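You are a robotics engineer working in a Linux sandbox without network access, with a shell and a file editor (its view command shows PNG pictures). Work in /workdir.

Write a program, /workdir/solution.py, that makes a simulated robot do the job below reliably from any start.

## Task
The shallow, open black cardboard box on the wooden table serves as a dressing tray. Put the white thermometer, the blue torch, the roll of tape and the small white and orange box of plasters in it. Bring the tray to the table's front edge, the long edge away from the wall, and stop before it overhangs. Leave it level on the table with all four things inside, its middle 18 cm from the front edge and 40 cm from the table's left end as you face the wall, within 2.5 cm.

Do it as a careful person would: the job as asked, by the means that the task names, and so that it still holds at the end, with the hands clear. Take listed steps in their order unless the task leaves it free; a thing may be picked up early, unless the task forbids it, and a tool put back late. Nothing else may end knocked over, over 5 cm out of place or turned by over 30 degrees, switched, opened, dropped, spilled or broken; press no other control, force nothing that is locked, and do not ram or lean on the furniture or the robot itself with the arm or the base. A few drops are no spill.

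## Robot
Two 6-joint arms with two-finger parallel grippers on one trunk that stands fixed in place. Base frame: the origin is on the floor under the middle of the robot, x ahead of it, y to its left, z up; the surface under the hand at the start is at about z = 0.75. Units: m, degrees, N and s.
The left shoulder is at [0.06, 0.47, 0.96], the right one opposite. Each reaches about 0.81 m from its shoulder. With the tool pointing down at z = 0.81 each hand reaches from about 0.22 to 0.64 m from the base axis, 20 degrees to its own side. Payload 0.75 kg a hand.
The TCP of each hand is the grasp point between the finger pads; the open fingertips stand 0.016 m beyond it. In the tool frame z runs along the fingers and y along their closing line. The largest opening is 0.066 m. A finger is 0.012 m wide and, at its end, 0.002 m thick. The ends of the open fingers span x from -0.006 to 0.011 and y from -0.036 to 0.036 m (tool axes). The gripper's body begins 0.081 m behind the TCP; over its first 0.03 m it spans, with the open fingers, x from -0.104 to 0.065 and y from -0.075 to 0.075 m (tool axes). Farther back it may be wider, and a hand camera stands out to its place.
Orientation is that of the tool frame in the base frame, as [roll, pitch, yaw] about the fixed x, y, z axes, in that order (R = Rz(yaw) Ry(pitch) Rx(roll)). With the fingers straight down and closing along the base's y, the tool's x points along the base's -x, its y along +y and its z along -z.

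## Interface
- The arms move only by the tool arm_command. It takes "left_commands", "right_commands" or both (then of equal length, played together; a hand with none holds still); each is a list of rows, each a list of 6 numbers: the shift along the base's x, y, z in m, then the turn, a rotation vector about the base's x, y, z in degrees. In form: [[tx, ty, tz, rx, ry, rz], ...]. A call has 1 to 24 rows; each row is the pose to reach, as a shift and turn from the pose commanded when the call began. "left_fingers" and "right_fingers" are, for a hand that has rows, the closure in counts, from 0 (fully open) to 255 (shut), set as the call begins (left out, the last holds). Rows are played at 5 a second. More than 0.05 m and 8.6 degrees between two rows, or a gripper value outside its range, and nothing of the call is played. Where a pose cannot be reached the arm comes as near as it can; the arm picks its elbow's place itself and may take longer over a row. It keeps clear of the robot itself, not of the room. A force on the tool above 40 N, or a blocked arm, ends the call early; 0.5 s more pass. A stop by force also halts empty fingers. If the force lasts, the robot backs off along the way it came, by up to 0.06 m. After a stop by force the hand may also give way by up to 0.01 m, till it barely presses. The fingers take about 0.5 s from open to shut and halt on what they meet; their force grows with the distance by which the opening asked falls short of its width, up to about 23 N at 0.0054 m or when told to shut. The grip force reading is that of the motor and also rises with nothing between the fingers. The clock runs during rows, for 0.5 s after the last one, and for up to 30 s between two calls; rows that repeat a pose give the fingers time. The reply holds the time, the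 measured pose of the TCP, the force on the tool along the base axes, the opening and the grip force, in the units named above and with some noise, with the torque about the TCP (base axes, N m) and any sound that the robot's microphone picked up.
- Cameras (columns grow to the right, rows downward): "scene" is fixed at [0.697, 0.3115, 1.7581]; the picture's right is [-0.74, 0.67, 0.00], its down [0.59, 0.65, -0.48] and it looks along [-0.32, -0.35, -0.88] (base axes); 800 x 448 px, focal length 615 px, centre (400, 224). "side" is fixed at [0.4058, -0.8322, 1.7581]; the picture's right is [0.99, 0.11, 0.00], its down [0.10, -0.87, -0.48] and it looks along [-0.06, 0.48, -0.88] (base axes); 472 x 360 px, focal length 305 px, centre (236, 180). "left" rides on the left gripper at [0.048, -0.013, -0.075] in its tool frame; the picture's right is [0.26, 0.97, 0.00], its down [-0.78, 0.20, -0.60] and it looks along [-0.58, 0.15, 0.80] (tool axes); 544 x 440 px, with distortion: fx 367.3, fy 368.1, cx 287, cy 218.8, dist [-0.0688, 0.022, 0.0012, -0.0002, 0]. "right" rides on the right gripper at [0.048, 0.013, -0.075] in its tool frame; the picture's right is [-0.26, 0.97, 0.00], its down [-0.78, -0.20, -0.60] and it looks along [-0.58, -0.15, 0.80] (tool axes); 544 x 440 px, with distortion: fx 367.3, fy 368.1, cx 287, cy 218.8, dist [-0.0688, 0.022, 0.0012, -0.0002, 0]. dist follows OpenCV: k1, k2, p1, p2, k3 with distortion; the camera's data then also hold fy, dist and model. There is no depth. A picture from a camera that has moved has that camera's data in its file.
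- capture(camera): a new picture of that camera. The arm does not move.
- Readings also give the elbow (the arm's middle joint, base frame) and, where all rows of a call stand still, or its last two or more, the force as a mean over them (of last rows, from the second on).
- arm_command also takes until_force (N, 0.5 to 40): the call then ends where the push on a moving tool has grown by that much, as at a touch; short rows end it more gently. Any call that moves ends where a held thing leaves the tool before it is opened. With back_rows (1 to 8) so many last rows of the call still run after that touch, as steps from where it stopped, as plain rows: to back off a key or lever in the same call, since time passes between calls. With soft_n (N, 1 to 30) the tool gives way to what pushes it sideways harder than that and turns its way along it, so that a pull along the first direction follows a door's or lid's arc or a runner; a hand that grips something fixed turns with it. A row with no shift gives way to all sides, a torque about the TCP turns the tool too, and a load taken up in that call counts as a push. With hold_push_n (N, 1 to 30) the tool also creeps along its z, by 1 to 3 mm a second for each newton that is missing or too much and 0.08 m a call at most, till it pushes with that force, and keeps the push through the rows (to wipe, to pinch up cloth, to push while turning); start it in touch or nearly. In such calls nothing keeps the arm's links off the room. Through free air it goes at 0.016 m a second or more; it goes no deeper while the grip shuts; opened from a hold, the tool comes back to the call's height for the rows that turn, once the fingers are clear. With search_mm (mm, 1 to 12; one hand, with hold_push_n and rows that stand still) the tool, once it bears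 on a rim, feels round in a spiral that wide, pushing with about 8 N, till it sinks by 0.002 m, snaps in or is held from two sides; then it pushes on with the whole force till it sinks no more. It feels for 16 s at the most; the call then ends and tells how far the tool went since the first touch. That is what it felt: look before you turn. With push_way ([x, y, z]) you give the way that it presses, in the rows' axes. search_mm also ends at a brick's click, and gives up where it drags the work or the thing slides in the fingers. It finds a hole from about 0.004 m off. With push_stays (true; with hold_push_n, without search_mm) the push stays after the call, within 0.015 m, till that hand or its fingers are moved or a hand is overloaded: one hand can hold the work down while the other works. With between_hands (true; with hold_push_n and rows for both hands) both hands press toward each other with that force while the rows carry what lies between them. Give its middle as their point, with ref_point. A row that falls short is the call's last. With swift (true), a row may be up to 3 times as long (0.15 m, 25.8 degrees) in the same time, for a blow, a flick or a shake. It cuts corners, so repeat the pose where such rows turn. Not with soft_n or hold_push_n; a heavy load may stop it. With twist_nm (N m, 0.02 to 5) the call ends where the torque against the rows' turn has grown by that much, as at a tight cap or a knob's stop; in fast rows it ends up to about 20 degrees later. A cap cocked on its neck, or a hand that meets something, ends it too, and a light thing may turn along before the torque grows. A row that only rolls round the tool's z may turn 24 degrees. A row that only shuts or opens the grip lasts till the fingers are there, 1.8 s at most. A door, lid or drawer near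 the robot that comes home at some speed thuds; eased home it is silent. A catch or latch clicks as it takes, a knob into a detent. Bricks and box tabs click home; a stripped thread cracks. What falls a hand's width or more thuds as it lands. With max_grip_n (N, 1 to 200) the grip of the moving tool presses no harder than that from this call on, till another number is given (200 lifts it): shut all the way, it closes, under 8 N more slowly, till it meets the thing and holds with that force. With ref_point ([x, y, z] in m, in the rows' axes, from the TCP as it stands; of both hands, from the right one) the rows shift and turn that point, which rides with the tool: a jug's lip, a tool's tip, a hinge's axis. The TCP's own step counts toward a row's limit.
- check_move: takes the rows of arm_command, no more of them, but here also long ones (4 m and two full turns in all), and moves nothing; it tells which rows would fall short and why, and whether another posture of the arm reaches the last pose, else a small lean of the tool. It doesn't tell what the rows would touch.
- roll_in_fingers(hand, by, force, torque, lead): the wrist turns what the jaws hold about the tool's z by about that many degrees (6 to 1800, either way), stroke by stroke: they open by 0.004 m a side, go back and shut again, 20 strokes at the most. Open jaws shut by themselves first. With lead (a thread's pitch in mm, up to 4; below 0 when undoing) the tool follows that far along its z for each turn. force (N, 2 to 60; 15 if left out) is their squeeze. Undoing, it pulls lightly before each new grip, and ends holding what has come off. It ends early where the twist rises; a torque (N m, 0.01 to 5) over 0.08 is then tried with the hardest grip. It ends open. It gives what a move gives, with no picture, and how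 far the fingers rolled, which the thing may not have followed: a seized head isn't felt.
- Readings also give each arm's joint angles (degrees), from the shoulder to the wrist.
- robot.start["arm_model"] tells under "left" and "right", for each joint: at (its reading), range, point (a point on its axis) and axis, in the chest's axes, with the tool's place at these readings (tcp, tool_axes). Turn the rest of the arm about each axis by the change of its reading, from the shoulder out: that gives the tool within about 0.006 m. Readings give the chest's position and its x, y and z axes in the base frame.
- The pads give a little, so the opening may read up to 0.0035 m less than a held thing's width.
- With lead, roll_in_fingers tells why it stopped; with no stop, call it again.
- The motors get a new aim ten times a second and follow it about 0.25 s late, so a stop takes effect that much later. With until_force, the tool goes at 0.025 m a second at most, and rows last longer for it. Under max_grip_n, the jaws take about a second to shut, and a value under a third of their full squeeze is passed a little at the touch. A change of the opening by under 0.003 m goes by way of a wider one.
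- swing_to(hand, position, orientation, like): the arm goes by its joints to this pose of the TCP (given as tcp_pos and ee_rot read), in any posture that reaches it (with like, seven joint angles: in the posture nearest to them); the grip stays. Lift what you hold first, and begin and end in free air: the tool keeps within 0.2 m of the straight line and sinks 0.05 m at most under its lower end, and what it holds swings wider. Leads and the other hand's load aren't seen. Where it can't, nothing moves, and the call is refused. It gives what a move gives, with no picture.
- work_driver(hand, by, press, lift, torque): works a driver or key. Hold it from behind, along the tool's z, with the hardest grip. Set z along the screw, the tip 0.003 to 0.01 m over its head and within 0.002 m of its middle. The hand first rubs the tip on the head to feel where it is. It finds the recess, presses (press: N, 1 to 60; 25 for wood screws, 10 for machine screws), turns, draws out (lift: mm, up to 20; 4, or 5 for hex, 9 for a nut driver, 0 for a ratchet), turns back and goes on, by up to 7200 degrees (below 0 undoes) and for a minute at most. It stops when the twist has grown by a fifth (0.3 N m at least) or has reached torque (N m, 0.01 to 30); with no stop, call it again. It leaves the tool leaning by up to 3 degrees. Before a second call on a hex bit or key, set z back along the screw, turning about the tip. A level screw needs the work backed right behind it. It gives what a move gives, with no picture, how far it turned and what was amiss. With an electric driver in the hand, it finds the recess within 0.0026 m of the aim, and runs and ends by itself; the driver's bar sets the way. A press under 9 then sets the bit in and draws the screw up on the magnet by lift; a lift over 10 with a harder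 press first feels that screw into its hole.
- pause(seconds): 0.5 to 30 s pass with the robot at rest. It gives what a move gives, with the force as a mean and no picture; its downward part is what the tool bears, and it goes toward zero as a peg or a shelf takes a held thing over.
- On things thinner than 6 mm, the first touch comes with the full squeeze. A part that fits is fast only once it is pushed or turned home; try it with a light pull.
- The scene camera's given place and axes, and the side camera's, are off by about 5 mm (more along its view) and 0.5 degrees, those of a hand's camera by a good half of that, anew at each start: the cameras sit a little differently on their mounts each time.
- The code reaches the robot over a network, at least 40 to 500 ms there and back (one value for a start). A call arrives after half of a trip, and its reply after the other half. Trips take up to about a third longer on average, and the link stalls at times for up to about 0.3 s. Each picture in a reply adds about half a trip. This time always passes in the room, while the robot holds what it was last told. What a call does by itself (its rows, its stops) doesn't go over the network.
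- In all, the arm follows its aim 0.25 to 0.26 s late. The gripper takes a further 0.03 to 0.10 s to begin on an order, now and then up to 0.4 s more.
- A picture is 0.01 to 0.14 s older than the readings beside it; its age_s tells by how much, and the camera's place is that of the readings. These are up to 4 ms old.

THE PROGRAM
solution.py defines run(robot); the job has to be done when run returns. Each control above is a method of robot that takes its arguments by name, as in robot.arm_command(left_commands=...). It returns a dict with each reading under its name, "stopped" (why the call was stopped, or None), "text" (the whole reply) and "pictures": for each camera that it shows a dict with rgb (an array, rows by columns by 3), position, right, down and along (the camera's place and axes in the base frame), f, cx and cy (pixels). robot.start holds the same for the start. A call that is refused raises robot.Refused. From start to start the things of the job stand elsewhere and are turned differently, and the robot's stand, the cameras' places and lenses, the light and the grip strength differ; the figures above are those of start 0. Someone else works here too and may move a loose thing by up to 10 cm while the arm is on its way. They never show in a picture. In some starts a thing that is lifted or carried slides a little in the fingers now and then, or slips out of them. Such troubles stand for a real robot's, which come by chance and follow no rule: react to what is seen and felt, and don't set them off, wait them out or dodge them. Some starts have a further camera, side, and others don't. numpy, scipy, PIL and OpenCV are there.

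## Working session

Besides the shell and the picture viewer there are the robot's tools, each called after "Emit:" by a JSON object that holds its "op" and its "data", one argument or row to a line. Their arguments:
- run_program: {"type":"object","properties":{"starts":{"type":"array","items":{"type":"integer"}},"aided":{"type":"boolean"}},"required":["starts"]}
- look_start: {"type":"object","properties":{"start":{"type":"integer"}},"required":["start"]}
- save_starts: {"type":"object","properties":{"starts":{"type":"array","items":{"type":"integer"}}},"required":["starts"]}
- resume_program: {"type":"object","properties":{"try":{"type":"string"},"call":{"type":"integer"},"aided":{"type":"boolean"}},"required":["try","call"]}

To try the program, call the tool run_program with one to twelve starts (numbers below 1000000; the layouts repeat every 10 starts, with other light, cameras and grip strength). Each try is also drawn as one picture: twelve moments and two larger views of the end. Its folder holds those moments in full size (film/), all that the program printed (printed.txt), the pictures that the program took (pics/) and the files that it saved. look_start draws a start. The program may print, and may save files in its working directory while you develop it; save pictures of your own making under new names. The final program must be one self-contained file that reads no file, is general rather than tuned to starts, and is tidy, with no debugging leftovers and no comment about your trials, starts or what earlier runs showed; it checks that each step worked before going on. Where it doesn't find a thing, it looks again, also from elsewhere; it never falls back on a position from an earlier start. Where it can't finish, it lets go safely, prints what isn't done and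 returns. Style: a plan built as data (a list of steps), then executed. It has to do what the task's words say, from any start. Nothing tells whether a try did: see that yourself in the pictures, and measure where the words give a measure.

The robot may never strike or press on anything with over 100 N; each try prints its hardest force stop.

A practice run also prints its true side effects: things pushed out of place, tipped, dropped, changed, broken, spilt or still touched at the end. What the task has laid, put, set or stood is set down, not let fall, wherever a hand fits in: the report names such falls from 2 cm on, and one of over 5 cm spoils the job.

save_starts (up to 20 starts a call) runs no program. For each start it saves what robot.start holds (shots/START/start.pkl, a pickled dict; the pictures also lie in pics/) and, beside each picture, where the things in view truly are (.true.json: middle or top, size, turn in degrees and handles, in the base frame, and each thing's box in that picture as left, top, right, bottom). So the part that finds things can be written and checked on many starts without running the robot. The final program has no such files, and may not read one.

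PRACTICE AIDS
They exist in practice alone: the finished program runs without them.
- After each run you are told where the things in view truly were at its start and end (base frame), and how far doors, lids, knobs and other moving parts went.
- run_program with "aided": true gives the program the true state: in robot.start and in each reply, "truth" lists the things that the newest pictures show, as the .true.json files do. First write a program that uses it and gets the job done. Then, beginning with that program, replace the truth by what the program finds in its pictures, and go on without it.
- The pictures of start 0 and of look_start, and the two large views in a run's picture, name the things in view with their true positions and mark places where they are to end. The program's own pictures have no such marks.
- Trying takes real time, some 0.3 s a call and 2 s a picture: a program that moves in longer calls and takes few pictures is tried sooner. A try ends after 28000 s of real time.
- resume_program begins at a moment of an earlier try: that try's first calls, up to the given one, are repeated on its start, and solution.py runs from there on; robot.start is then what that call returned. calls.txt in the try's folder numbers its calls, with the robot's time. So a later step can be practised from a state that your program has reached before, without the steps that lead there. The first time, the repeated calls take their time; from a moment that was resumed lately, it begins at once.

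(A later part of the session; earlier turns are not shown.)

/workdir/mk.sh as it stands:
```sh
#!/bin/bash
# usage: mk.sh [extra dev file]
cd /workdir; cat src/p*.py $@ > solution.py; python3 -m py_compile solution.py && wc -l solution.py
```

```bash
cd /workdir && cat src/p3_vision.py; cat dev/dbg.py
```

```text
# ---------------------------------------------------------------- seeing

def sample(image, pixels):
    flat = pixels.reshape(-1, 2).astype(np.float32)
    table = np.resize(flat, (len(flat) // 1024 + 1, 1024, 2))
    values = cv2.remap(image, table, None, cv2.INTER_LINEAR, borderValue=0)
    return values.reshape(-1, *image.shape[2:])[:len(flat)].reshape(*pixels.shape[:-1], *image.shape[2:])


def grown(image, pixels):
    return cv2.dilate(image, cv2.getStructuringElement(cv2.MORPH_ELLIPSE, (2 * pixels + 1,) * 2))


def step_up(lines):
    return (lines[:, 5:-1] + lines[:, 6:] - lines[:, 1:-5] - lines[:, :-6]) / 2


class View:
    """A hand camera's picture without distortion, sorted into colours, with the camera's pose."""
    SPREAD = np.r_[[0.0012] * 3, np.radians([0.25] * 3)]

    def __init__(self, picture, reading, model, hiding, wood=None):
        """hiding holds the corners, in the tool frame, of each finger and of anything held."""
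        self.model, self.pivot = model, reading.p
        self.error_matrix = model.error_matrix(reading)
        self.own_error = np.zeros(6)
        axes = np.stack([picture["right"], picture["down"], picture["along"]], 1)
        self.camera = self.told = Pose(np.array(picture["position"], float), turn(turn_vector(axes)))
        self.focal = np.array([picture["f"], picture.get("fy", picture["f"])])
        self.centre = np.array([picture["cx"], picture["cy"]]) - 0.5
        lens = np.vstack([np.c_[np.diag(self.focal), self.centre], UP])
        distortion = np.array(picture.get("dist", np.zeros(5)), float)
        hidden = np.zeros(picture["rgb"].shape[:2], np.uint8)
        for corners in hiding:
            cv2.fillConvexPoly(hidden, cv2.convexHull(self.project(reading.to_outer(corners)).astype(np.int32)), 1)
        in_frame = cv2.undistort(np.ones(hidden.shape), lens, distortion) > 0.99
        self.clear = (in_frame & (grown(hidden, 12) == 0)).astype(np.float32)
        self.rgb = cv2.GaussianBlur(cv2.undistort(picture["rgb"], lens, distortion).astype(np.float32), (0, 0), 0.7) + 4
        self.sort_colours(wood)
        self.update()

    def sort_colours(self, known_wood):
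        """Colours are judged as ratios to the wood's, which cancels the light and its tint."""
        red, green, blue = np.log(self.rgb).transpose(2, 0, 1)
        tones = np.stack([(red + green) / 2 - blue, red - green, green])
        woody = (tones[0] > 0.25) & (np.abs(tones[1]) < 0.35) & (green > np.log(25)) & (self.clear > 0)
        enough = woody.sum() > 6000 or known_wood is None
        self.wood = np.median(tones[:, woody], 1) if enough and woody.any() else known_wood
        if self.wood is None:
            raise Trouble("the table is not in the picture")
        yellow, warm, light = tones - self.wood[:, None, None].astype(np.float32)
        wood = ramp(yellow, -0.42, -0.22) * ramp(warm, 0.18, 0.08) * ramp(light, -1.35, -1.0)
        cool = ramp(warm + yellow / 2, -0.55, -0.75) * ramp(light, -1.3, -1.0)
        pink = ramp(warm, 0.06, 0.16) * ramp(yellow, 0.1, -0.1) * ramp(light, -1.5, -1.2)
        plain = (1 - wood) * (1 - cool) * (1 - pink)
        bright = ramp(light, -0.7, -0.35)
        self.colour = {"wood": wood, "blue": grown(cool * ramp(yellow, -0.3, -0.5), 1), "pink": grown(pink, 2),
                       "white": plain * bright, "dark": plain * (1 - bright)}

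    def update(self):
        self.camera = self.told.nudged(self.error_matrix @ self.model.offsets + self.own_error, self.pivot)

    def project(self, points):
        local = (points - self.camera.p) @ self.camera.axes
        return np.clip(local[..., :2] / np.maximum(local[..., 2:], 1e-3) * self.focal + self.centre, -1e4, 1e4)

    def crossing(self, points, z):
        """Where the lines of sight through points meet the level z."""
        sight = self.camera.p - points
        return points + sight * ((z - points[..., 2]) / sight[..., 2])[..., None]

    def sees(self, points, tray=None):
        """True where points lie in the picture's free part and not behind the robot's stand or a tray's wall."""
        seen = sample(self.clear, self.project(points)) > 0.99
        for z in STAND[2]:
            crossing = self.crossing(points, z)
            seen &= (crossing[..., 0] > STAND[0][1]) | (np.abs(crossing[..., 1]) > STAND[1][1]) | (points[..., 2] > z)
        if tray is not None:
            seen &= tray.overhang(self.crossing(points, np.maximum(points[..., 2], RIM_Z))) < -0.005
        return seen

    def closeness(self, item):
        return float(np.clip(0.3 / np.linalg.norm(item.middle - self.camera.p), 0.8, 2.5))

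    def ground(self, tray):
        return self.colour["wood" if tray is None else "dark"]

    def evidence(self, colour, points, table=None, tray=None):
        """How well points show a colour, and how far they can be judged at all.

        On the table anything dark may be hiding a thing, and past its edge no ground shows; in the tray dark is the ground."""
        pixels = self.project(points)
        weight = self.sees(points, tray).astype(np.float32)
        if tray is None and colour != "dark":
            weight *= 1 - 0.8 * sample(self.colour["dark"], pixels)
        if tray is None and colour == "ground":
            backdrop = self.crossing(points, TABLE_Z)
            weight *= self.sees(backdrop) & (table.overhang(backdrop) < 0)
        shown = sample(self.colour.get(colour, self.ground(tray)), pixels)
        return np.minimum(1 - shown if colour == "solid" else shown, weight), weight

    def outline(self, item, reach, tray=None):
        """Edge points of the item's outline found within reach pixels of where they are expected.

        Gives the model's points, their pixels, the outline's normals, and the number that could be seen."""
        shape, pose = item.shape, item.pose
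        sight = shape.edge - pose.to_inner(self.camera.p[None])
        on_outline = np.flatnonzero((dot(shape.faces, sight).prod(0) < 0) | shape.bright_edge)
        points = pose.to_outer(shape.edge[on_outline])
        seen = self.sees(points, tray)
        if tray is not None:
            seen &= ~shape.dark_edge[on_outline]
        if item.name == "table":
            seen &= self.sees(points - [0.0012 * reach, 0, 0]) | (points[:, 0] > item.place[0])
        chosen, points = on_outline[seen], points[seen]
        if not len(chosen):
            return shape.edge[:0], np.zeros((0, 2)), np.zeros((0, 2)), 0.0
        pixels = self.project(points)
        along = self.project(points + 1e-3 * shape.tangent[chosen] @ pose.axes.T) - pixels
        outward = self.project(points + 1e-3 * shape.outward[chosen] @ pose.axes.T) - pixels
        normals = unit(along[:, ::-1] * [1, -1])
        normals *= np.sign(dot(normals, outward))[:, None]
        steps = np.arange(-reach - 3, reach + 4)
        lines = pixels[:, None] + steps[:, None] * normals[:, None]
        ground, rgb = sample(self.ground(tray), lines), sample(self.rgb, lines)
        clear = sample(self.clear, lines) > 0.99
        rise = step_up(1 - ground if item.name == "table" else ground)
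        darkening = -step_up(np.log(rgb[..., 0] + 1)) / 0.3 * shape.bright_edge[chosen, None]
        rise = np.maximum(rise, darkening) * clear[:, 6:] * clear[:, :-6]
        slope = np.linalg.norm(rgb[:, 4:-2] - rgb[:, 2:-4], axis=2)
        merit = (rise > 0.5) * slope * np.exp(-0.5 * (steps[3:-3] / reach) ** 2)
        best = merit.argmax(1)
        rows = np.flatnonzero((merit.max(1) > 0) & (best > 0) & (best < 2 * reach))
        before, at, after = (slope[rows, best[rows] + k] for k in (-1, 0, 1))
        offset = best[rows] - reach + np.clip((before - after) / 2 / np.minimum(before - 2 * at + after, -1e-6), -0.5, 0.5)
        open_to_view = np.maximum(ground[:, -1] * clear[:, -1], np.where(shape.bright_edge[chosen], 1, 0.25))
        open_to_view[rows] = 1
        return shape.edge[chosen[rows]], pixels[rows] + offset[:, None] * normals[rows], normals[rows], open_to_view.sum()

    def linearise(self, item, local, pixels, normals):
        """Residuals of found edge points, and their slopes by the item's place and the camera's error."""
        points = item.pose.to_outer(local)
        seen = (points - self.camera.p) @ self.camera.axes
        scaled = normals * self.focal / seen[:, 2:]
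        slope = np.c_[scaled, -dot(scaled, seen[:, :2] / seen[:, 2:])] @ self.camera.axes.T
        by_place = np.c_[slope[:, :2], np.cross(points - item.pose.p, slope)[:, 2]]
        by_camera = -np.c_[slope, np.cross(points - self.pivot, slope)]
        return dot(self.project(points) - pixels, normals), by_place, by_camera


def edge_weights(residuals, reach):
    scale = max(1.0, reach / 4)
    return 1 / (1 + (residuals / scale) ** 2) / (1.5 * scale) ** 2


def fit(item, views, tray=None, reaches=(14, 10, 6, 4, 3)):
    """The item moved so that its outline meets the edges in the views."""
    item = replace(item, place=item.place.copy())
    views = [view for view in views if view.sees(item.pose.to_outer(item.shape.corners), tray).any()]
    for reach in reaches:
        found = [(view, view.outline(item, round(reach * view.closeness(item)), tray)[:3]) for view in views]
        for _ in range(2):
            normal, pull = np.diag(np.array([0.02, 0.02, 0.2]) ** -2), np.zeros(3)
            for view, edges in found:
                residuals, slopes, _ = view.linearise(item, *edges)
                weighted = slopes.T * edge_weights(residuals, reach * view.closeness(item))
                normal, pull = normal + weighted @ slopes, pull + weighted @ residuals
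            item.place -= np.linalg.solve(normal, pull)
    return item


def calibrate(views, items, reaches):
    """Adjusts the arms' offsets, the views' own errors and the items' places together."""
    models = list(dict.fromkeys(view.model for view in views))
    blocks = ([(model.offsets, model.SPREAD, 1) for model in models] + [(view.own_error, view.SPREAD, 1) for view in views]
              + [(item.place, np.array([0.03, 0.03, 0.2]), 0) for item in items])
    ends = np.cumsum([len(values) for values, _, _ in blocks])
    columns = {id(values): np.arange(end - len(values), end) for (values, _, _), end in zip(blocks, ends)}
    prior = np.concatenate([spread for _, spread, _ in blocks]) ** -2.0
    for reach in reaches:
        found = [(view, item, view.outline(item, reach)[:3]) for view in views for item in items]
        for _ in range(3):
            normal = np.diag(prior)
            pull = prior * np.concatenate([values * tied for values, _, tied in blocks])
            for view, item, edges in found:
                residuals, by_place, by_camera = view.linearise(item, *edges)
                slopes = np.c_[by_camera @ view.error_matrix, by_camera, by_place]
                index = np.concatenate([columns[id(v)] for v in (view.model.offsets, view.own_error, item.place)])
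                weighted = slopes.T * edge_weights(residuals, reach)
                normal[np.ix_(index, index)] += weighted @ slopes
                pull[index] += weighted @ residuals
            step = np.linalg.solve(normal, pull)
            for values, _, _ in blocks:
                values -= step[columns[id(values)]]
            for view in views:
                view.update()


def outline_match(item, views, tray=None):
    """The share of the item's visible outline that meets an edge, and the number of points that do."""
    met = expected = 0.0
    for view in views:
        slack = 1.5 + 1.5 * view.closeness(item)
        *edges, count = view.outline(item, round(slack) + 2, tray)
        met += (np.abs(view.linearise(item, *edges)[0]) < slack).sum()
        expected += count
    return met / (expected + 7), met


def likeness(item, views, table, tray=None):
    """From 0 to 1: how well the views bear out that the item is there. Glare may wipe out print, so that counts little."""
    merit = outline_match(item, views, tray)[0]
    for colour, points, share in item.shape.probes:
        shown, weight = np.sum([view.evidence(colour, item.pose.to_outer(points), table, tray) for view in views], (0, 2))
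        merit *= np.clip(shown / (weight + 0.2 * len(points)) / (0.7 * share), 0.75 * (share == PRINT_SHARE), 1.0)
    return merit


def sameness(item, before, after):
    """Up to 1: how alike a gripped thing looks in two views from the hand that holds it, whatever the shade."""
    inside = np.zeros(before.clear.shape, np.uint8)
    cv2.fillConvexPoly(inside, cv2.convexHull(before.project(item.pose.to_outer(item.shape.corners)).astype(np.int32)), 1)
    slopes = []
    for view in (before, after):
        tones = np.log(cv2.GaussianBlur(view.rgb, (0, 0), 6))
        slopes.append(unit(np.gradient(tones - 0.85 * tones.mean(2, keepdims=True), axis=0)[inside > 0].ravel()))
    return dot(*slopes)


def rough_table(views):
    """The place at which the table's rectangle covers the most wood."""
    cell, best = 0.01, (-np.inf, None)
    size = tuple(np.round(np.array(TABLE_SIZE) / cell).astype(int))
    grid = vector(np.arange(-0.1, 1.3, cell)[:, None], np.arange(-1.4, 1.4, cell), TABLE_Z)
    for yaw in np.radians(np.arange(-12, 13, 2)):
        points = grid @ turn_z(yaw).T
        wood, weight = np.sum([view.evidence("wood", points) for view in views], 0)
        score = cv2.blur((wood - 0.1 * weight) / (weight + 0.3), size[::-1], borderType=cv2.BORDER_CONSTANT)
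        index = np.unravel_index(score.argmax(), score.shape)
        best = max(best, (score[index], (*points[index][:2], yaw)))
    return Item("table", "level", np.array(best[1]))


def scan(views, name, rest, area, table, tray=None):
    """The few places in an area at which the thing's colours and the ground round it fit best."""
    shape, floor = SHAPES[name][rest], TABLE_Z if tray is None else TRAY_FLOOR_Z
    cell = 0.006 if name == "tray" else 0.003
    yaws = np.arange(0, shape.period - 0.01, np.pi / 24)
    pad = int(np.linalg.norm(shape.corners[:, :2], axis=1).max() / cell) + 4
    xs, ys = (np.arange(low - pad * cell, high + (pad + 1) * cell, cell) for low, high in area)
    size = len(xs) - 2 * pad, len(ys) - 2 * pad
    levels = shape.high[2] * np.array([0.5] if shape.high[2] < 0.04 else [0.05, 0.35, 0.65, 1.0])
    scores = np.ones((len(yaws), *size), np.float32)
    for colour, points, share in shape.probes:
        share = max(share, 0.6) if colour == shape.probes[0][0] else share
        nearest = np.abs(points[:, 2:] - levels).argmin(1)
        layers = {}
        for level in np.unique(nearest):
            grid = vector(xs[:, None], ys, floor + levels[level])
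            sums = np.sum([view.evidence(colour, grid, table, tray) for view in views], 0)
            layers[level] = sums / (sums[1] + 0.5)
        for score, yaw in zip(scores, yaws):
            sums = np.zeros((2, *size), np.float32)
            for level, (i, j, _) in zip(nearest, pad + np.round(points @ turn_z(yaw).T / cell).astype(int)):
                sums += layers[level][:, i:i + size[0], j:j + size[1]]
            ratio = sums[0] / (sums[1] + 0.05 * len(points)) / share
            score *= np.minimum(ratio ** 2, 0.9 + 0.1 * ratio) if share > 0.5 else np.minimum(0.1 + ratio, 1)
    places = vector(xs[pad:-pad, None], ys[pad:-pad], 0)
    scores *= table.overhang(places) < 0.003
    if tray is not None:
        room = np.array(TRAY_SIZE) / 2 - np.abs(tray.pose.to_inner(places))
        needed = np.abs(shape.corners @ turn_z(tray.place[2] - yaws)).max(1)
        scores *= (needed[:, None, None] < room + 0.01)[..., :2].all(-1)
    items = []
    for _ in range(5):
        k, i, j = np.unravel_index(scores.argmax(), scores.shape)
        items.append(Item(name, rest, np.r_[places[i, j, :2], yaws[k]], floor))
        near = np.linalg.norm(places - places[i, j], axis=-1) < 0.02
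        scores[(np.abs(wrap(yaws - yaws[k], shape.period)) < 0.6)[:, None, None] & near] = -1
    return items


def plausibility(item, table, tray):
    """Less than one for an unusual way of resting, and nil off the table or through the tray's wall or the robot's stand."""
    edge = item.pose.to_outer(item.shape.edge)
    if table.overhang(item.pose.p[None])[0] > 0.003 or ((edge[:, 0] < STAND[0][1] - 0.01) & (edge[:, 2] > STAND[2][0])).any():
        return 0.0
    if item.name != "tray" and (tray.overhang(edge).max() > 0.006 if item.in_tray else tray.overhang(edge).min() < -0.01):
        return 0.0
    return 1.0 if item.rest == next(iter(SHAPES[item.name])) else 0.8


def search(views, name, area, table, tray, inside=False):
    """The best match for a thing in an area, beside the tray or inside it, with its likeness."""
    holder = tray if inside else None
    items = [fit(guess, views, holder) for rest in SHAPES[name] for guess in scan(views, name, rest, area, table, holder)]
    merits = [likeness(item, views, table, holder) * plausibility(item, table, tray) for item in items]
    return items[int(np.argmax(merits))], max(merits)


def set_offsets(views, offsets):
    for view in views:
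        view.model.offsets[:], view.own_error[:] = offsets[view.model.hand], 0
        view.update()


def find_table_and_tray(views, rng):
    """Fits the table, the tray and the arms' offsets, from new first guesses till the edges agree."""
    fits = []
    for trial in range(10):
        if trial % 2 == 0:
            set_offsets(views, {hand: rng.normal(0, ArmModel.SPREAD * trial / 10) for hand in HANDS})
        table = rough_table(views)
        calibrate(views, [table], (50, 30, 20, 12, 8))
        tray = search(views, "tray", WORK_AREA, table, None)[0]
        calibrate(views, [table, tray], (20, 12, 8, 5, 3))
        merit = min(outline_match(table, views)[0], likeness(tray, views, table))
        fits.append((merit, table, tray, {view.model.hand: view.model.offsets.copy() for view in views}))
        if merit > 0.84:
            break
    merit, table, tray, offsets = max(fits, key=lambda found: found[0])
    if merit < 0.7:
        raise Trouble("the table and the tray do not show clearly")
    set_offsets(views, offsets)
    calibrate(views, [table, tray], (8, 5, 3))
    return table, tray


import pickle, sys, time, functools
np.set_printoptions(precision=1,suppress=True,linewidth=200)
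_F=open('log.txt','w');_R={'views':[],'recs':[],'events':[]};_S={}
_N={'digital thermometer':'thermometer','pocket torch':'torch','plaster tape roll':'tape','box of fabric plasters':'plasters','black shoe box':'tray'}
def _log(*a):
    print('%6.1f'%_S['arms'].reply['t'],'#%d'%_S.get('calls',0),*a,file=_F,flush=True)
def _fmt(it): return '%s/%s%s(%.0f,%.0f,%.0f)'%(it.name[:5],it.rest[:4],'*' if it.in_tray else '',it.place[0]*1e3,it.place[1]*1e3,np.degrees(wrap(it.place[2])))
def _truth(r):
    t=r.get('truth')
    if isinstance(t,dict): t=t.get('things')
    for x in t or []:
        if x['name'] in _N and 'centre' in x: _S.setdefault('T',{})[_N[x['name']]]=(np.array(x['centre']),x.get('yaw',0),_S['arms'].reply['t'],x.get('tilt',0))
def _tr(n):
    if n not in _S.get('T',{}): return ''
    c,y,t,tl=_S['T'][n];return 'true(%.0f,%.0f,%.0f,%.0f,t%.0f%s)'%(*(c*1e3),y,tl,'' if t==_S['arms'].reply['t'] else ' old')
class _Robot:
    def __init__(s,r): s.r=r;s.start=r.start;s.Refused=r.Refused
    def arm_command(s,**k):
        r=s.r.arm_command(**k);_S['calls']=_S.get('calls',0)+1
        _R['events'].append((k,{a:b for a,b in r.items() if a not in('pictures','text','truth')}))
        if r['stopped']: _log('STOPPED',r['stopped'])
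        if 'sound' in r['text'] or 'heard' in r['text']: _log('SOUND',[l for l in r['text'].split('\n') if 'sound' in l or 'heard' in l])
        return r
    def pause(s,**k):
        _S['calls']=_S.get('calls',0)+1;return s.r.pause(**k)
    def capture(s,**k):
        r=s.r.capture(**k);_S['calls']=_S.get('calls',0)+1;_truth(r);_S['pic']=r['pictures'][k['camera']];return r
def _wrap(cls,name,after):
    f=getattr(cls,name) if cls else globals()[name]
    def g(*a,**k):
        r=f(*a,**k);after(r,*a,**k);return r
    setattr(cls,name,g) if cls else globals().__setitem__(name,g)
def _enter(name):
    f=getattr(Job,name)
    def g(job,*a,**k):
        _S['job']=job;_log('>',name,*[x for x in a if isinstance(x,str)]);return f(job,*a,**k)
    setattr(Job,name,g)
def _view(v,arms,hand):
    pic=dict(_S['pic']);pic['rgb']=cv2.imencode('.png',pic['rgb'])[1];v.index=len(_R['views'])
    _R['views'].append(dict(hand=hand,pic=pic,reading=(arms.reading(hand).p,arms.reading(hand).axes),opening=arms.opening(hand),offsets=arms.models[hand].offsets.copy(),wood=v.wood,t=arms.reply['t'],T=dict(_S.get('T',{})),held=_S.get('job') and _S['job'].held and _S['job'].held[0].name))
_pack=lambda it:(it.name,it.rest,it.place.copy(),it.floor)
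def _rec(r,job,item,views,reach):
    _R['recs'].append(dict(item=_pack(item),views=[v.index for v in views],reach=reach,found=_pack(r[0]),merit=r[1],tray=_pack(job.tray)))
    _log('   rec%d'%(len(_R['recs'])-1),[v.index for v in views][-4:],_fmt(item),'->',_fmt(r[0]),'%.2f'%r[1],_tr(item.name))
def _held(r,job,views):
    if job.held:
        it,t=job.held;e=job.arms.pose(t.hand)@t.hold.inverse();_log('   held expected',e.to_outer((it.shape.high[2]/2*UP)[None])[0]*1e3,'%.0f'%np.degrees(np.arctan2(e.axes[1,0],e.axes[0,0])),_tr(it.name))
_wrap(Job,'check_tray',_held);_wrap(None,'sameness',lambda r,it,a,b:(_log('   same %.2f'%r,it.name,a.index,b.index),_held(r,_S['job'],0)))
def _search(r,views,name,*a,**k): _log('     search',len(views),_fmt(r[0]),'%.2f'%r[1])
def _lower(r,arms,hand,goal):
    p=arms.pose(hand);_log('   lower left %.1f'%(r*1e3),'err',(p.p-goal.p)*1e3,'%.1f'%np.degrees(np.linalg.norm(turn_vector(p.axes@goal.axes.T))),'F',np.round(arms.reply[hand+'_wrist_force']))
def _move(r,arms,goals,*a,**k):
    for h,g in goals.items():
        p=arms.pose(h);print('            mv',h[0],(g.p*1e3).round(),'err',(p.p-g.p)*1e3,'%.1f'%np.degrees(np.linalg.norm(turn_vector(p.axes@g.axes.T))),'F',np.round(arms.reply[h+'_wrist_force']),'w%.1f'%(arms.opening(h)*1e3),np.round(arms.reply[h+'_joint angles']),file=_F)
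def _choose(r,job,item):
    t=r[0];c=t.choice;_log('   plan',t.hand,r[1].__name__,'c%.1f al%.0f h%.0f pit%.0f/%.0f gap%.0f/%.0f'%(t.cost,c[0]*1e3,c[1]*1e3,c[3]*57,c[4]*57,c[5]*1e3,c[6]*1e3),_fmt(job.landed(item,t.landing)),'tilt%.0f lift%.0f'%(57*np.hypot(*c[10:12]),c[12]*1e3))
_wrap(Arms,'__init__',lambda r,a,robot:_S.update(arms=a))
_wrap(Arms,'view',_view);_wrap(Job,'recognise',_rec);_wrap(None,'search',_search);_wrap(Arms,'lower',_lower);_wrap(Arms,'move',_move);_wrap(Job,'choose_transfer',_choose)
_wrap(Arms,'set_fingers',lambda r,a,h,o,*f:_log('   fingers',h[0],'%.0f -> %.1f'%(o*1e3,a.opening(h)*1e3),'N',a.reply[h+'_finger_force']))
_wrap(Job,'measure_tray',lambda r,j:_log('   tray miss %.0f'%(j.tray_miss*1e3),'goal',j.goal*1e3))
_wrap(None,'plan_pull',lambda r,*a:_log('   pull c%.1f'%r[0],r[1],r[2].p*1e3,r[3]*1e3))
for _n in 'survey find aim take set_down check_landing let_go measure_tray withdraw'.split(): _enter(_n)
for _s in PLAN: _s.act=getattr(Job,_s.act.__name__)
_attempt=attempt
def attempt(robot,title,act,*a):
    def f(*a):
        try: act(*a)
        except (Trouble,robot.Refused) as t: _log('TROUBLE',title,t);raise
    return _attempt(robot,title,f,*a)
_run=run
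def run(robot):
    _R['start']={k:v for k,v in robot.start.items() if k not in('pictures','truth')}
    try: _run(_Robot(robot))
    finally: pickle.dump(_R,open('rec.pkl','wb'))
```

```bash
cd /workdir && ./mk.sh dev/dbg.py && rm -rf src_v4 && cp -r src src_v4
```

```text
1574 solution.py
```

Emit:
{"op": "run_program", "data": {
  "starts": [129,124,107,105,18,122,140,141,143,146],
  "aided": true
}}

```text
start 129: the program ran to its end; ended at 374 s after 288 calls; force stops 0; side effects: none; picture: runs/022_start129/film.png
truly, at the start (base frame, m): digital thermometer middle [0.227, -0.346, 0.755], turned -114.0 degrees; shoe box top [0.501, -0.013, 0.754], turned -90.0 degrees; pocket torch middle [0.3, 0.24, 0.767], turned 38.0 degrees; plaster tape roll middle [0.43, -0.351, 0.762], turned -177.0 degrees; box of fabric plasters middle [0.211, -0.023, 0.802], turned 88.0 degrees; black shoe box middle [0.501, -0.013, 0.792], turned -90.0 degrees; table front strip top [0.322, -0.3, 0.75], turned -90.0 degrees; torch switch middle [0.302, 0.242, 0.784], slid to 0.0 (shut 0.0, open 0.008); long wrapped bandage middle [0.516, -0.316, 0.762]; torn foil wrapper middle [0.612, -0.369, 0.753]; paper scrap middle [0.578, -0.433, 0.754]; red latch middle [0.71, -0.163, 0.848], turned to 0.0 degrees (shut 0.0, open 70.0); torn paper sleeve middle [0.641, -0.336, 0.754]; clear case lid middle [0.56, -0.548, 0.778], turned to -0.0 degrees (shut 0.0, open 95.0); iodine swab sachet middle [0.57, -0.531, 0.758]; alcohol swab sachet middle [0.575, -0.525, 0.756]
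truly, at the end (base frame, m): digital thermometer middle [0.364, -0.14, 0.759], turned 87.0 degrees; shoe box top [0.374, -0.096, 0.754], turned -90.0 degrees; pocket torch middle [0.387, -0.046, 0.771], turned -56.0 degrees; plaster tape roll middle [0.409, -0.152, 0.766], turned 118.0 degrees; box of fabric plasters middle [0.333, -0.174, 0.806], turned -96.0 degrees; black shoe box middle [0.374, -0.096, 0.792], turned -90.0 degrees; table front strip top [0.322, -0.3, 0.75], turned -90.0 degrees; long wrapped bandage middle [0.516, -0.316, 0.762]
truly, parts that move: torch switch slides from 0 (shut) to 8 (open) mm: 0 at the start, 0 to 0 on the way, -0 at the end; red latch turns from 0 (shut) to 70 (open) degrees: 0 at the start, 0 to 0 on the way, 0 at the end; clear case lid turns from 0 (shut) to 95 (open) degrees: -0 at the start, -0 to -0 on the way, -0 at the end; thermometer button slides from 0 (shut) to 1 (open) mm: -0 at the start, -0 to -0 on the way, -0 at the end; first-aid box lid turns from 0 (shut) to 90 (open) degrees: -0 at the start, -0 to -0 on the way, -0 at the end; red carry handle turns from 0 (shut) to 90 (open) degrees: -0 at the start, -0 to -0 on the way, -0 at the end
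Done: all four things are in the tray, and the tray is at its place.

start 124: the program ran to its end; ended at 446 s after 268 calls; force stops 0; side effects: none; picture: runs/022_start124/film.png
truly, at the start (base frame, m): digital thermometer middle [0.365, -0.127, 0.755], turned -11.0 degrees; shoe box top [0.52, 0.006, 0.754], turned -90.0 degrees; pocket torch middle [0.478, 0.215, 0.767], turned 59.0 degrees; plaster tape roll middle [0.484, -0.325, 0.762], turned 111.0 degrees; box of fabric plasters middle [0.289, -0.033, 0.802], turned -163.0 degrees; black shoe box middle [0.52, 0.006, 0.792], turned -90.0 degrees; table front strip top [0.372, -0.25, 0.75], turned -90.0 degrees; torch switch middle [0.479, 0.217, 0.784], slid to 0.0 (shut 0.0, open 0.008); thermometer button middle [0.313, -0.116, 0.762], slid to -0.0 (shut 0.0, open 0.001); long wrapped bandage middle [0.566, -0.266, 0.762]
truly, at the end (base frame, m): digital thermometer middle [0.432, -0.102, 0.759], turned -129.0 degrees; shoe box top [0.424, -0.046, 0.754], turned -90.0 degrees; pocket torch middle [0.423, -0.006, 0.771], turned 89.0 degrees; plaster tape roll middle [0.388, -0.09, 0.766], turned 51.0 degrees; box of fabric plasters middle [0.457, -0.117, 0.806], turned -129.0 degrees; black shoe box middle [0.424, -0.046, 0.792], turned -90.0 degrees; table front strip top [0.372, -0.25, 0.75], turned -90.0 degrees; long wrapped bandage middle [0.566, -0.266, 0.762]; torch switch middle [0.424, -0.004, 0.788], slid to -0.0 (shut 0.0, open 0.008)
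truly, parts that move: torch switch slides from 0 (shut) to 8 (open) mm: 0 at the start, 0 to 0 on the way, -0 at the end; thermometer button slides from 0 (shut) to 1 (open) mm: -0 at the start, -0 to -0 on the way, -0 at the end; clear case lid turns from 0 (shut) to 95 (open) degrees: -0 at the start, -0 to -0 on the way, -0 at the end; red latch turns from 0 (shut) to 70 (open) degrees: 0 at the start, 0 to 0 on the way, 0 at the end; first-aid box lid turns from 0 (shut) to 90 (open) degrees: -0 at the start, -0 to -0 on the way, -0 at the end; carton flap turns from 0 (shut) to 88 (open) degrees: -0 at the start, -0 to -0 on the way, -0 at the end; red carry handle turns from 0 (shut) to 90 (open) degrees: -0 at the start, -0 to -0 on the way, -0 at the end
Done: all four things are in the tray, and the tray is at its place.

start 107: the program ran to its end; ended at 547 s after 381 calls; force stops 0; side effects: none; picture: runs/022_start107/film.png
truly, at the start (base frame, m): digital thermometer middle [0.345, -0.143, 0.755], turned 177.0 degrees; shoe box top [0.516, 0.09, 0.754], turned -90.0 degrees; pocket torch middle [0.296, 0.142, 0.767], turned -17.0 degrees; plaster tape roll middle [0.442, -0.259, 0.762], turned 144.0 degrees; box of fabric plasters middle [0.313, 0.026, 0.802], turned 34.0 degrees; black shoe box middle [0.516, 0.09, 0.792], turned -90.0 degrees; table front strip top [0.322, -0.25, 0.75], turned -90.0 degrees; thermometer button middle [0.398, -0.146, 0.762], slid to -0.0 (shut 0.0, open 0.001); torch switch middle [0.298, 0.142, 0.784], slid to 0.0 (shut 0.0, open 0.008); long wrapped bandage middle [0.516, -0.266, 0.762]; red latch middle [0.71, -0.113, 0.848], turned to 0.0 degrees (shut 0.0, open 70.0); torn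 foil wrapper middle [0.612, -0.319, 0.753]; torn paper sleeve middle [0.641, -0.286, 0.754]
truly, at the end (base frame, m): digital thermometer middle [0.367, 0.001, 0.759], turned -90.0 degrees; shoe box top [0.37, -0.047, 0.754], turned -89.0 degrees; pocket torch middle [0.371, -0.091, 0.771], turned -21.0 degrees; plaster tape roll middle [0.408, 0.011, 0.766], turned -103.0 degrees; box of fabric plasters middle [0.336, 0.035, 0.806], turned 91.0 degrees; black shoe box middle [0.37, -0.047, 0.792], turned -89.0 degrees; table front strip top [0.322, -0.25, 0.75], turned -90.0 degrees; torch switch middle [0.374, -0.091, 0.788], slid to -0.0 (shut 0.0, open 0.008); long wrapped bandage middle [0.516, -0.266, 0.762]
truly, parts that move: thermometer button slides from 0 (shut) to 1 (open) mm: -0 at the start, -0 to -0 on the way, -0 at the end; torch switch slides from 0 (shut) to 8 (open) mm: 0 at the start, 0 to 0 on the way, -0 at the end; red latch turns from 0 (shut) to 70 (open) degrees: 0 at the start, 0 to 0 on the way, 0 at the end; clear case lid turns from 0 (shut) to 95 (open) degrees: -0 at the start, -0 to -0 on the way, -0 at the end; first-aid box lid turns from 0 (shut) to 90 (open) degrees: -0 at the start, -0 to -0 on the way, -0 at the end; red carry handle turns from 0 (shut) to 90 (open) degrees: -0 at the start, -0 to -0 on the way, -0 at the end
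Done: all four things are in the tray, and the tray is at its place.

start 105: the program ran to its end; ended at 455 s after 344 calls; force stops 0; side effects: none; picture: runs/022_start105/film.png
truly, at the start (base frame, m): digital thermometer middle [0.279, -0.281, 0.755], turned 131.0 degrees; shoe box top [0.489, 0.065, 0.754], turned -90.0 degrees; pocket torch middle [0.32, 0.071, 0.767], turned 17.0 degrees; plaster tape roll middle [0.388, -0.193, 0.762], turned 130.0 degrees; box of fabric plasters middle [0.406, -0.116, 0.802], turned -94.0 degrees; black shoe box middle [0.489, 0.065, 0.792], turned -90.0 degrees; table front strip top [0.322, -0.25, 0.75], turned -90.0 degrees; torch switch middle [0.322, 0.071, 0.784], slid to 0.0 (shut 0.0, open 0.008); thermometer button middle [0.315, -0.321, 0.762], slid to -0.0 (shut 0.0, open 0.001); long wrapped bandage middle [0.516, -0.266, 0.762]; red latch middle [0.71, -0.113, 0.848], turned to 0.0 degrees (shut 0.0, open 70.0); torn foil wrapper middle [0.612, -0.319, 0.753]; long gauze roll middle [0.668, 0.09, 0.763]; paper scrap middle [0.578, -0.383, 0.754]; torn paper sleeve middle [0.641, -0.286, 0.754]
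truly, at the end (base frame, m): digital thermometer middle [0.357, -0.097, 0.759], turned 90.0 degrees; shoe box top [0.372, -0.046, 0.754], turned -90.0 degrees; pocket torch middle [0.374, 0.008, 0.771], turned -45.0 degrees; plaster tape roll middle [0.402, -0.104, 0.766], turned -163.0 degrees; box of fabric plasters middle [0.403, 0.026, 0.806], turned -46.0 degrees; black shoe box middle [0.372, -0.046, 0.792], turned -90.0 degrees; table front strip top [0.322, -0.25, 0.75], turned -90.0 degrees; long wrapped bandage middle [0.516, -0.266, 0.762]; torch switch middle [0.376, 0.006, 0.788], slid to -0.0 (shut 0.0, open 0.008)
truly, parts that move: torch switch slides from 0 (shut) to 8 (open) mm: 0 at the start, 0 to 0 on the way, -0 at the end; thermometer button slides from 0 (shut) to 1 (open) mm: -0 at the start, -0 to -0 on the way, -0 at the end; red latch turns from 0 (shut) to 70 (open) degrees: 0 at the start, 0 to 0 on the way, 0 at the end; clear case lid turns from 0 (shut) to 95 (open) degrees: -0 at the start, -0 to -0 on the way, -0 at the end; first-aid box lid turns from 0 (shut) to 90 (open) degrees: -0 at the start, -0 to -0 on the way, -0 at the end; red carry handle turns from 0 (shut) to 90 (open) degrees: -0 at the start, -0 to -0 on the way, -0 at the end
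Done: all four things are in the tray, and the tray is at its place.

start 18: the program ran to its end; ended at 480 s after 378 calls; force stops 0; side effects: none; picture: runs/022_start18/film.png
truly, at the start (base frame, m): digital thermometer middle [0.287, -0.335, 0.755], turned 85.0 degrees; shoe box top [0.485, 0.09, 0.754], turned -90.0 degrees; pocket torch middle [0.273, 0.341, 0.767], turned 128.0 degrees; plaster tape roll middle [0.375, -0.293, 0.762], turned -126.0 degrees; box of fabric plasters middle [0.35, -0.124, 0.802], turned 87.0 degrees; black shoe box middle [0.485, 0.09, 0.792], turned -90.0 degrees; table front strip top [0.272, -0.2, 0.75], turned -90.0 degrees; long gauze roll middle [0.619, 0.14, 0.763]; short gauze roll middle [0.652, 0.092, 0.764]; long wrapped bandage middle [0.466, -0.216, 0.762]; red latch middle [0.66, -0.063, 0.848], turned to 0.0 degrees (shut 0.0, open 70.0); thermometer button middle [0.283, -0.388, 0.762], slid to -0.0 (shut 0.0, open 0.001); lift-out tray middle [0.754, -0.006, 0.831], turned -89.0 degrees; first-aid box lid middle [0.754, -0.061, 0.88], turned to -0.0 degrees (shut 0.0, open 90.0)
truly, at the end (base frame, m): digital thermometer middle [0.319, 0.064, 0.759], turned 121.0 degrees; shoe box top [0.325, 0.002, 0.754], turned -90.0 degrees; pocket torch middle [0.331, -0.049, 0.771], turned -72.0 degrees; plaster tape roll middle [0.367, 0.061, 0.766], turned -98.0 degrees; box of fabric plasters middle [0.297, -0.078, 0.806], turned 98.0 degrees; black shoe box middle [0.325, 0.002, 0.792], turned -90.0 degrees; table front strip top [0.272, -0.2, 0.75], turned -90.0 degrees; long wrapped bandage middle [0.466, -0.216, 0.762]; torch switch middle [0.332, -0.051, 0.788], slid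 to 0.0 (shut 0.0, open 0.008); clear case lid middle [0.509, -0.448, 0.778], turned to -0.0 degrees (shut 0.0, open 95.0); paper scrap middle [0.528, -0.333, 0.754]; iodine swab sachet middle [0.52, -0.431, 0.758]; thermometer button middle [0.346, 0.018, 0.766], slid to -0.0 (shut 0.0, open 0.001); clear plastic case middle [0.509, -0.448, 0.761], turned -118.0 degrees; alcohol swab sachet middle [0.525, -0.425, 0.756]; alcohol swab sachet middle [0.496, -0.473, 0.756]
truly, parts that move: red latch turns from 0 (shut) to 70 (open) degrees: 0 at the start, 0 to 0 on the way, 0 at the end; thermometer button slides from 0 (shut) to 1 (open) mm: -0 at the start, -0 to -0 on the way, -0 at the end; first-aid box lid turns from 0 (shut) to 90 (open) degrees: -0 at the start, -0 to -0 on the way, -0 at the end; clear case lid turns from 0 (shut) to 95 (open) degrees: -0 at the start, -0 to -0 on the way, -0 at the end; torch switch slides from 0 (shut) to 8 (open) mm: 0 at the start, 0 to 0 on the way, 0 at the end; red carry handle turns from 0 (shut) to 90 (open) degrees: -0 at the start, -0 to -0 on the way, -0 at the end
Done: all four things are in the tray, and the tray is at its place.

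start 122: the program ran to its end; ended at 477 s after 332 calls; force stops 0; side effects: none; picture: runs/022_start122/film.png
truly, at the start (base frame, m): digital thermometer middle [0.325, -0.171, 0.755], turned 47.0 degrees; shoe box top [0.568, -0.042, 0.754], turned -90.0 degrees; pocket torch middle [0.337, 0.243, 0.767], turned -111.0 degrees; plaster tape roll middle [0.453, -0.098, 0.762], turned -149.0 degrees; box of fabric plasters middle [0.282, -0.061, 0.802], turned -92.0 degrees; black shoe box middle [0.568, -0.042, 0.792], turned -90.0 degrees; table front strip top [0.372, -0.25, 0.75], turned -90.0 degrees; torch switch middle [0.337, 0.24, 0.784], slid to 0.0 (shut 0.0, open 0.008); thermometer button middle [0.288, -0.21, 0.762], slid to -0.0 (shut 0.0, open 0.001); long wrapped bandage middle [0.566, -0.266, 0.762]
truly, at the end (base frame, m): digital thermometer middle [0.421, -0.106, 0.759], turned 1.0 degrees; shoe box top [0.425, -0.045, 0.754], turned -90.0 degrees; pocket torch middle [0.421, -0.061, 0.771], turned -2.0 degrees; plaster tape roll middle [0.444, -0.138, 0.766], turned 116.0 degrees; box of fabric plasters middle [0.416, 0.018, 0.806], turned -48.0 degrees; black shoe box middle [0.425, -0.045, 0.792], turned -90.0 degrees; table front strip top [0.372, -0.25, 0.75], turned -90.0 degrees; torch switch middle [0.423, -0.061, 0.788], slid to -0.0 (shut 0.0, open 0.008); long wrapped bandage middle [0.566, -0.266, 0.762]
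truly, parts that move: torch switch slides from 0 (shut) to 8 (open) mm: 0 at the start, 0 to 0 on the way, -0 at the end; thermometer button slides from 0 (shut) to 1 (open) mm: -0 at the start, -0 to -0 on the way, -0 at the end; clear case lid turns from 0 (shut) to 95 (open) degrees: -0 at the start, -0 to -0 on the way, -0 at the end; red latch turns from 0 (shut) to 70 (open) degrees: 0 at the start, 0 to 0 on the way, 0 at the end; first-aid box lid turns from 0 (shut) to 90 (open) degrees: -0 at the start, -0 to -0 on the way, -0 at the end; red carry handle turns from 0 (shut) to 90 (open) degrees: -0 at the start, -0 to -0 on the way, -0 at the end
Done: all four things are in the tray, and the tray is at its place.

start 140: the program ran to its end; ended at 374 s after 270 calls; force stops 0; side effects: none; picture: runs/022_start140/film.png
truly, at the start (base frame, m): digital thermometer middle [0.371, -0.186, 0.755], turned 177.0 degrees; shoe box top [0.523, -0.001, 0.754], turned -90.0 degrees; pocket torch middle [0.283, 0.115, 0.767], turned -118.0 degrees; plaster tape roll middle [0.387, -0.095, 0.762], turned -109.0 degrees; box of fabric plasters middle [0.291, -0.017, 0.802], turned 36.0 degrees; black shoe box middle [0.523, -0.001, 0.792], turned -90.0 degrees; table front strip top [0.372, -0.2, 0.75], turned -90.0 degrees; torch switch middle [0.282, 0.113, 0.784], slid to 0.0 (shut 0.0, open 0.008); thermometer button middle [0.425, -0.188, 0.762], slid to -0.0 (shut 0.0, open 0.001); long wrapped bandage middle [0.566, -0.216, 0.762]
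truly, at the end (base frame, m): digital thermometer middle [0.421, -0.056, 0.759], turned -126.0 degrees; shoe box top [0.424, 0.005, 0.754], turned -91.0 degrees; pocket torch middle [0.435, 0.057, 0.771], turned -108.0 degrees; plaster tape roll middle [0.385, -0.034, 0.766], turned 86.0 degrees; box of fabric plasters middle [0.4, 0.085, 0.806], turned 79.0 degrees; black shoe box middle [0.424, 0.005, 0.792], turned -91.0 degrees; table front strip top [0.372, -0.2, 0.75], turned -90.0 degrees; torch switch middle [0.434, 0.055, 0.788], slid to -0.0 (shut 0.0, open 0.008); long wrapped bandage middle [0.566, -0.216, 0.762]
truly, parts that move: torch switch slides from 0 (shut) to 8 (open) mm: 0 at the start, 0 to 0 on the way, -0 at the end; thermometer button slides from 0 (shut) to 1 (open) mm: -0 at the start, -0 to -0 on the way, -0 at the end; clear case lid turns from 0 (shut) to 95 (open) degrees: -0 at the start, -0 to -0 on the way, -0 at the end; red latch turns from 0 (shut) to 70 (open) degrees: 0 at the start, 0 to 0 on the way, 0 at the end; first-aid box lid turns from 0 (shut) to 90 (open) degrees: -0 at the start, -0 to -0 on the way, -0 at the end; red carry handle turns from 0 (shut) to 90 (open) degrees: -0 at the start, -0 to -0 on the way, -0 at the end
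Done: all four things are in the tray, and the tray is at its place.

start 141: the program ran to its end; ended at 528 s after 344 calls; force stops 0; side effects: none; picture: runs/022_start141/film.png
truly, at the start (base frame, m): digital thermometer middle [0.3, -0.264, 0.755], turned -127.0 degrees; shoe box top [0.474, 0.073, 0.754], turned -90.0 degrees; pocket torch middle [0.404, 0.301, 0.767], turned 135.0 degrees; plaster tape roll middle [0.258, -0.093, 0.762], turned -3.0 degrees; box of fabric plasters middle [0.342, 0.07, 0.802], turned 46.0 degrees; black shoe box middle [0.474, 0.073, 0.792], turned -90.0 degrees; table front strip top [0.272, -0.15, 0.75], turned -90.0 degrees; torch switch middle [0.402, 0.303, 0.784], slid to 0.0 (shut 0.0, open 0.008); long gauze roll middle [0.619, 0.19, 0.763]; thermometer button middle [0.333, -0.221, 0.762], slid to -0.0 (shut 0.0, open 0.001); short gauze roll middle [0.652, 0.142, 0.764]; red latch middle [0.66, -0.013, 0.848], turned to 0.0 degrees (shut 0.0, open 70.0); long wrapped bandage middle [0.466, -0.166, 0.762]; lift-out tray middle [0.754, 0.044, 0.831], turned -89.0 degrees; first-aid box lid middle [0.754, -0.011, 0.88], turned to -0.0 degrees (shut 0.0, open 90.0); red carry handle middle [0.783, -0.011, 0.896], turned to -0.0 degrees (shut 0.0, open 90.0)
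truly, at the end (base frame, m): digital thermometer middle [0.325, 0.122, 0.759], turned 136.0 degrees; shoe box top [0.333, 0.054, 0.754], turned -90.0 degrees; pocket torch middle [0.339, 0.037, 0.771], turned 131.0 degrees; plaster tape roll middle [0.35, 0.148, 0.766], turned -166.0 degrees; box of fabric plasters middle [0.322, -0.029, 0.806], turned 88.0 degrees; black shoe box middle [0.333, 0.054, 0.792], turned -90.0 degrees; table front strip top [0.272, -0.15, 0.75], turned -90.0 degrees; long wrapped bandage middle [0.466, -0.166, 0.762]; clear case lid middle [0.509, -0.398, 0.778], turned to -0.0 degrees (shut 0.0, open 95.0); thermometer button middle [0.364, 0.085, 0.766], slid to -0.0 (shut 0.0, open 0.001); torch switch middle [0.337, 0.038, 0.788], slid to -0.0 (shut 0.0, open 0.008); alcohol swab sachet middle [0.496, -0.423, 0.756]; paper scrap middle [0.528, -0.283, 0.754]; clear plastic case middle [0.509, -0.398, 0.761], turned -118.0 degrees; iodine swab sachet middle [0.52, -0.381, 0.758]; alcohol swab sachet middle [0.525, -0.375, 0.756]
truly, parts that move: torch switch slides from 0 (shut) to 8 (open) mm: 0 at the start, 0 to 0 on the way, -0 at the end; thermometer button slides from 0 (shut) to 1 (open) mm: -0 at the start, -0 to -0 on the way, -0 at the end; red latch turns from 0 (shut) to 70 (open) degrees: 0 at the start, 0 to 0 on the way, 0 at the end; first-aid box lid turns from 0 (shut) to 90 (open) degrees: -0 at the start, -0 to -0 on the way, -0 at the end; red carry handle turns from 0 (shut) to 90 (open) degrees: -0 at the start, -0 to -0 on the way, -0 at the end; clear case lid turns from 0 (shut) to 95 (open) degrees: -0 at the start, -0 to -0 on the way, -0 at the end
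Done: all four things are in the tray, and the tray is at its place.

start 143: the program ran to its end; ended at 378 s after 279 calls; force stops 0; side effects: none; picture: runs/022_start143/film.png
truly, at the start (base frame, m): digital thermometer middle [0.363, -0.321, 0.755], turned 71.0 degrees; shoe box top [0.518, -0.009, 0.754], turned -90.0 degrees; pocket torch middle [0.365, 0.244, 0.767], turned -86.0 degrees; plaster tape roll middle [0.399, -0.089, 0.762], turned 48.0 degrees; box of fabric plasters middle [0.268, 0.045, 0.802], turned -29.0 degrees; black shoe box middle [0.518, -0.009, 0.792], turned -90.0 degrees; table front strip top [0.322, -0.25, 0.75], turned -90.0 degrees; torch switch middle [0.365, 0.241, 0.784], slid to 0.0 (shut 0.0, open 0.008); long wrapped bandage middle [0.516, -0.266, 0.762]; thermometer button middle [0.345, -0.371, 0.762], slid to -0.0 (shut 0.0, open 0.001); long gauze roll middle [0.668, 0.09, 0.763]; red latch middle [0.71, -0.113, 0.848], turned to 0.0 degrees (shut 0.0, open 70.0); torn foil wrapper middle [0.612, -0.319, 0.753]; short gauze roll middle [0.702, 0.043, 0.764]; torn paper sleeve middle [0.641, -0.286, 0.754]; paper scrap middle [0.578, -0.383, 0.754]
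truly, at the end (base frame, m): digital thermometer middle [0.369, -0.115, 0.759], turned 0.0 degrees; shoe box top [0.372, -0.048, 0.754], turned -90.0 degrees; pocket torch middle [0.385, -0.006, 0.771], turned -57.0 degrees; plaster tape roll middle [0.363, -0.075, 0.766], turned 21.0 degrees; box of fabric plasters middle [0.344, -0.012, 0.806], turned -57.0 degrees; black shoe box middle [0.372, -0.048, 0.792], turned -90.0 degrees; table front strip top [0.322, -0.25, 0.75], turned -90.0 degrees; long wrapped bandage middle [0.516, -0.266, 0.762]; torch switch middle [0.386, -0.008, 0.788], slid to -0.0 (shut 0.0, open 0.008)
truly, parts that move: torch switch slides from 0 (shut) to 8 (open) mm: 0 at the start, 0 to 0 on the way, -0 at the end; thermometer button slides from 0 (shut) to 1 (open) mm: -0 at the start, -0 to -0 on the way, -0 at the end; red latch turns from 0 (shut) to 70 (open) degrees: 0 at the start, 0 to 0 on the way, 0 at the end; clear case lid turns from 0 (shut) to 95 (open) degrees: -0 at the start, -0 to -0 on the way, -0 at the end; first-aid box lid turns from 0 (shut) to 90 (open) degrees: -0 at the start, -0 to -0 on the way, -0 at the end; red carry handle turns from 0 (shut) to 90 (open) degrees: -0 at the start, -0 to -0 on the way, -0 at the end
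Done: all four things are in the tray, and the tray is at its place.

start 146: the program ran to its end; ended at 546 s after 351 calls; force stops 0; side effects: none; picture: runs/022_start146/film.png
truly, at the start (base frame, m): digital thermometer middle [0.275, -0.286, 0.755], turned -74.0 degrees; shoe box top [0.532, 0.069, 0.754], turned -90.0 degrees; pocket torch middle [0.398, 0.334, 0.767], turned -49.0 degrees; plaster tape roll middle [0.342, -0.053, 0.762], turned -62.0 degrees; box of fabric plasters middle [0.39, 0.101, 0.802], turned -37.0 degrees; black shoe box middle [0.532, 0.069, 0.792], turned -90.0 degrees; table front strip top [0.322, -0.15, 0.75], turned -90.0 degrees; long wrapped bandage middle [0.516, -0.166, 0.762]; torch switch middle [0.399, 0.332, 0.784], slid to 0.0 (shut 0.0, open 0.008); paper scrap middle [0.578, -0.283, 0.754]; torn foil wrapper middle [0.612, -0.219, 0.753]; torn paper sleeve middle [0.641, -0.186, 0.754]; clear case lid middle [0.559, -0.398, 0.778], turned to -0.0 degrees (shut 0.0, open 95.0); red latch middle [0.71, -0.013, 0.848], turned to 0.0 degrees (shut 0.0, open 70.0)
truly, at the end (base frame, m): digital thermometer middle [0.364, 0.101, 0.759], turned -87.0 degrees; shoe box top [0.374, 0.052, 0.754], turned -90.0 degrees; pocket torch middle [0.403, 0.102, 0.771], turned 92.0 degrees; plaster tape roll middle [0.33, 0.11, 0.766], turned -160.0 degrees; box of fabric plasters middle [0.367, 0.015, 0.806], turned -24.0 degrees; black shoe box middle [0.374, 0.052, 0.792], turned -90.0 degrees; table front strip top [0.322, -0.15, 0.75], turned -90.0 degrees; torch switch middle [0.404, 0.105, 0.788], slid to -0.0 (shut 0.0, open 0.008); long wrapped bandage middle [0.516, -0.166,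 0.762]; clear case lid middle [0.559, -0.398, 0.778], turned to -0.0 degrees (shut 0.0, open 95.0); alcohol swab sachet middle [0.546, -0.423, 0.756]
truly, parts that move: torch switch slides from 0 (shut) to 8 (open) mm: 0 at the start, 0 to 0 on the way, -0 at the end; clear case lid turns from 0 (shut) to 95 (open) degrees: -0 at the start, -0 to -0 on the way, -0 at the end; red latch turns from 0 (shut) to 70 (open) degrees: 0 at the start, 0 to 0 on the way, 0 at the end; thermometer button slides from 0 (shut) to 1 (open) mm: -0 at the start, -0 to -0 on the way, -0 at the end; first-aid box lid turns from 0 (shut) to 90 (open) degrees: -0 at the start, -0 to -0 on the way, -0 at the end; red carry handle turns from 0 (shut) to 90 (open) degrees: -0 at the start, -0 to -0 on the way, -0 at the end
Done: all four things are in the tray, and the tray is at its place.
```

```bash
cd /workdir && python3 dev/summ.py '022_*' 2>&1 | cut -c1-220; for d in runs/022_*; do echo $d; cat $d/printed.txt; done
```

```text
start105 theR2.4 torL0.5 tapR3.0 <same 0.58> plaRr0.0 plaL0.7 plaL0.6 miss155 miss2
start107 theRr0.8 theL1.7 torL2.9 tapRr1.0 tapL0.4 plaL1.4 miss196 miss5
start122 theR2.3 <take:therm left 8.5> torLr0.5 torR4.3 tapR4.1 <same 0.45> plaL1.3 miss147 miss2
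start124 theR2.1 <set_:therm left -3.8> torL1.6 tapR4.0 plaR1.3 miss110 <meas: left -4.3> miss2
start129 theR2.0 <rec2 therm moved 50> theR1.5 <rec4 therm moved 50> theR0.6 torL1.4 tapR1.3 plaR6.5 miss152 miss1
start140 theR1.3 torL2.3 tapR2.7 plaL1.1 miss100 miss1
start141 theRr0.1 theL0.2 <take:therm left 7.4> torL0.9 tapL1.7 plaR0.9 miss144 miss0
start143 theR0.9 <take:therm left 7.8> torL1.8 tapR1.7 plaL1.6 <set_:plast left -5.6> miss150 miss4
start146 theRr0.0 <rec2 therm moved 63> <rec2 therm lyin err 63 m0.00> theRr0.0 <rec4 therm moved 63> theRr0.0 theL0.5 torL2.8 tapL2.0 plaL1.1 <same 0.58> miss157 miss2
start18 theRr0.0 theL0.2 torL1.2 tapRr0.0 <same 0.56> tapL0.4 plaR1.5 miss178 miss6
runs/022_start105
Done: all four things are in the tray, and the tray is at its place.
runs/022_start107
Done: all four things are in the tray, and the tray is at its place.
runs/022_start122
Done: all four things are in the tray, and the tray is at its place.
runs/022_start124
Done: all four things are in the tray, and the tray is at its place.
runs/022_start129
Done: all four things are in the tray, and the tray is at its place.
runs/022_start140
Done: all four things are in the tray, and the tray is at its place.
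runs/022_start141
Done: all four things are in the tray, and the tray is at its place.
runs/022_start143
Done: all four things are in the tray, and the tray is at its place.
runs/022_start146
Done: all four things are in the tray, and the tray is at its place.
runs/022_start18
Done: all four things are in the tray, and the tray is at its place.
```

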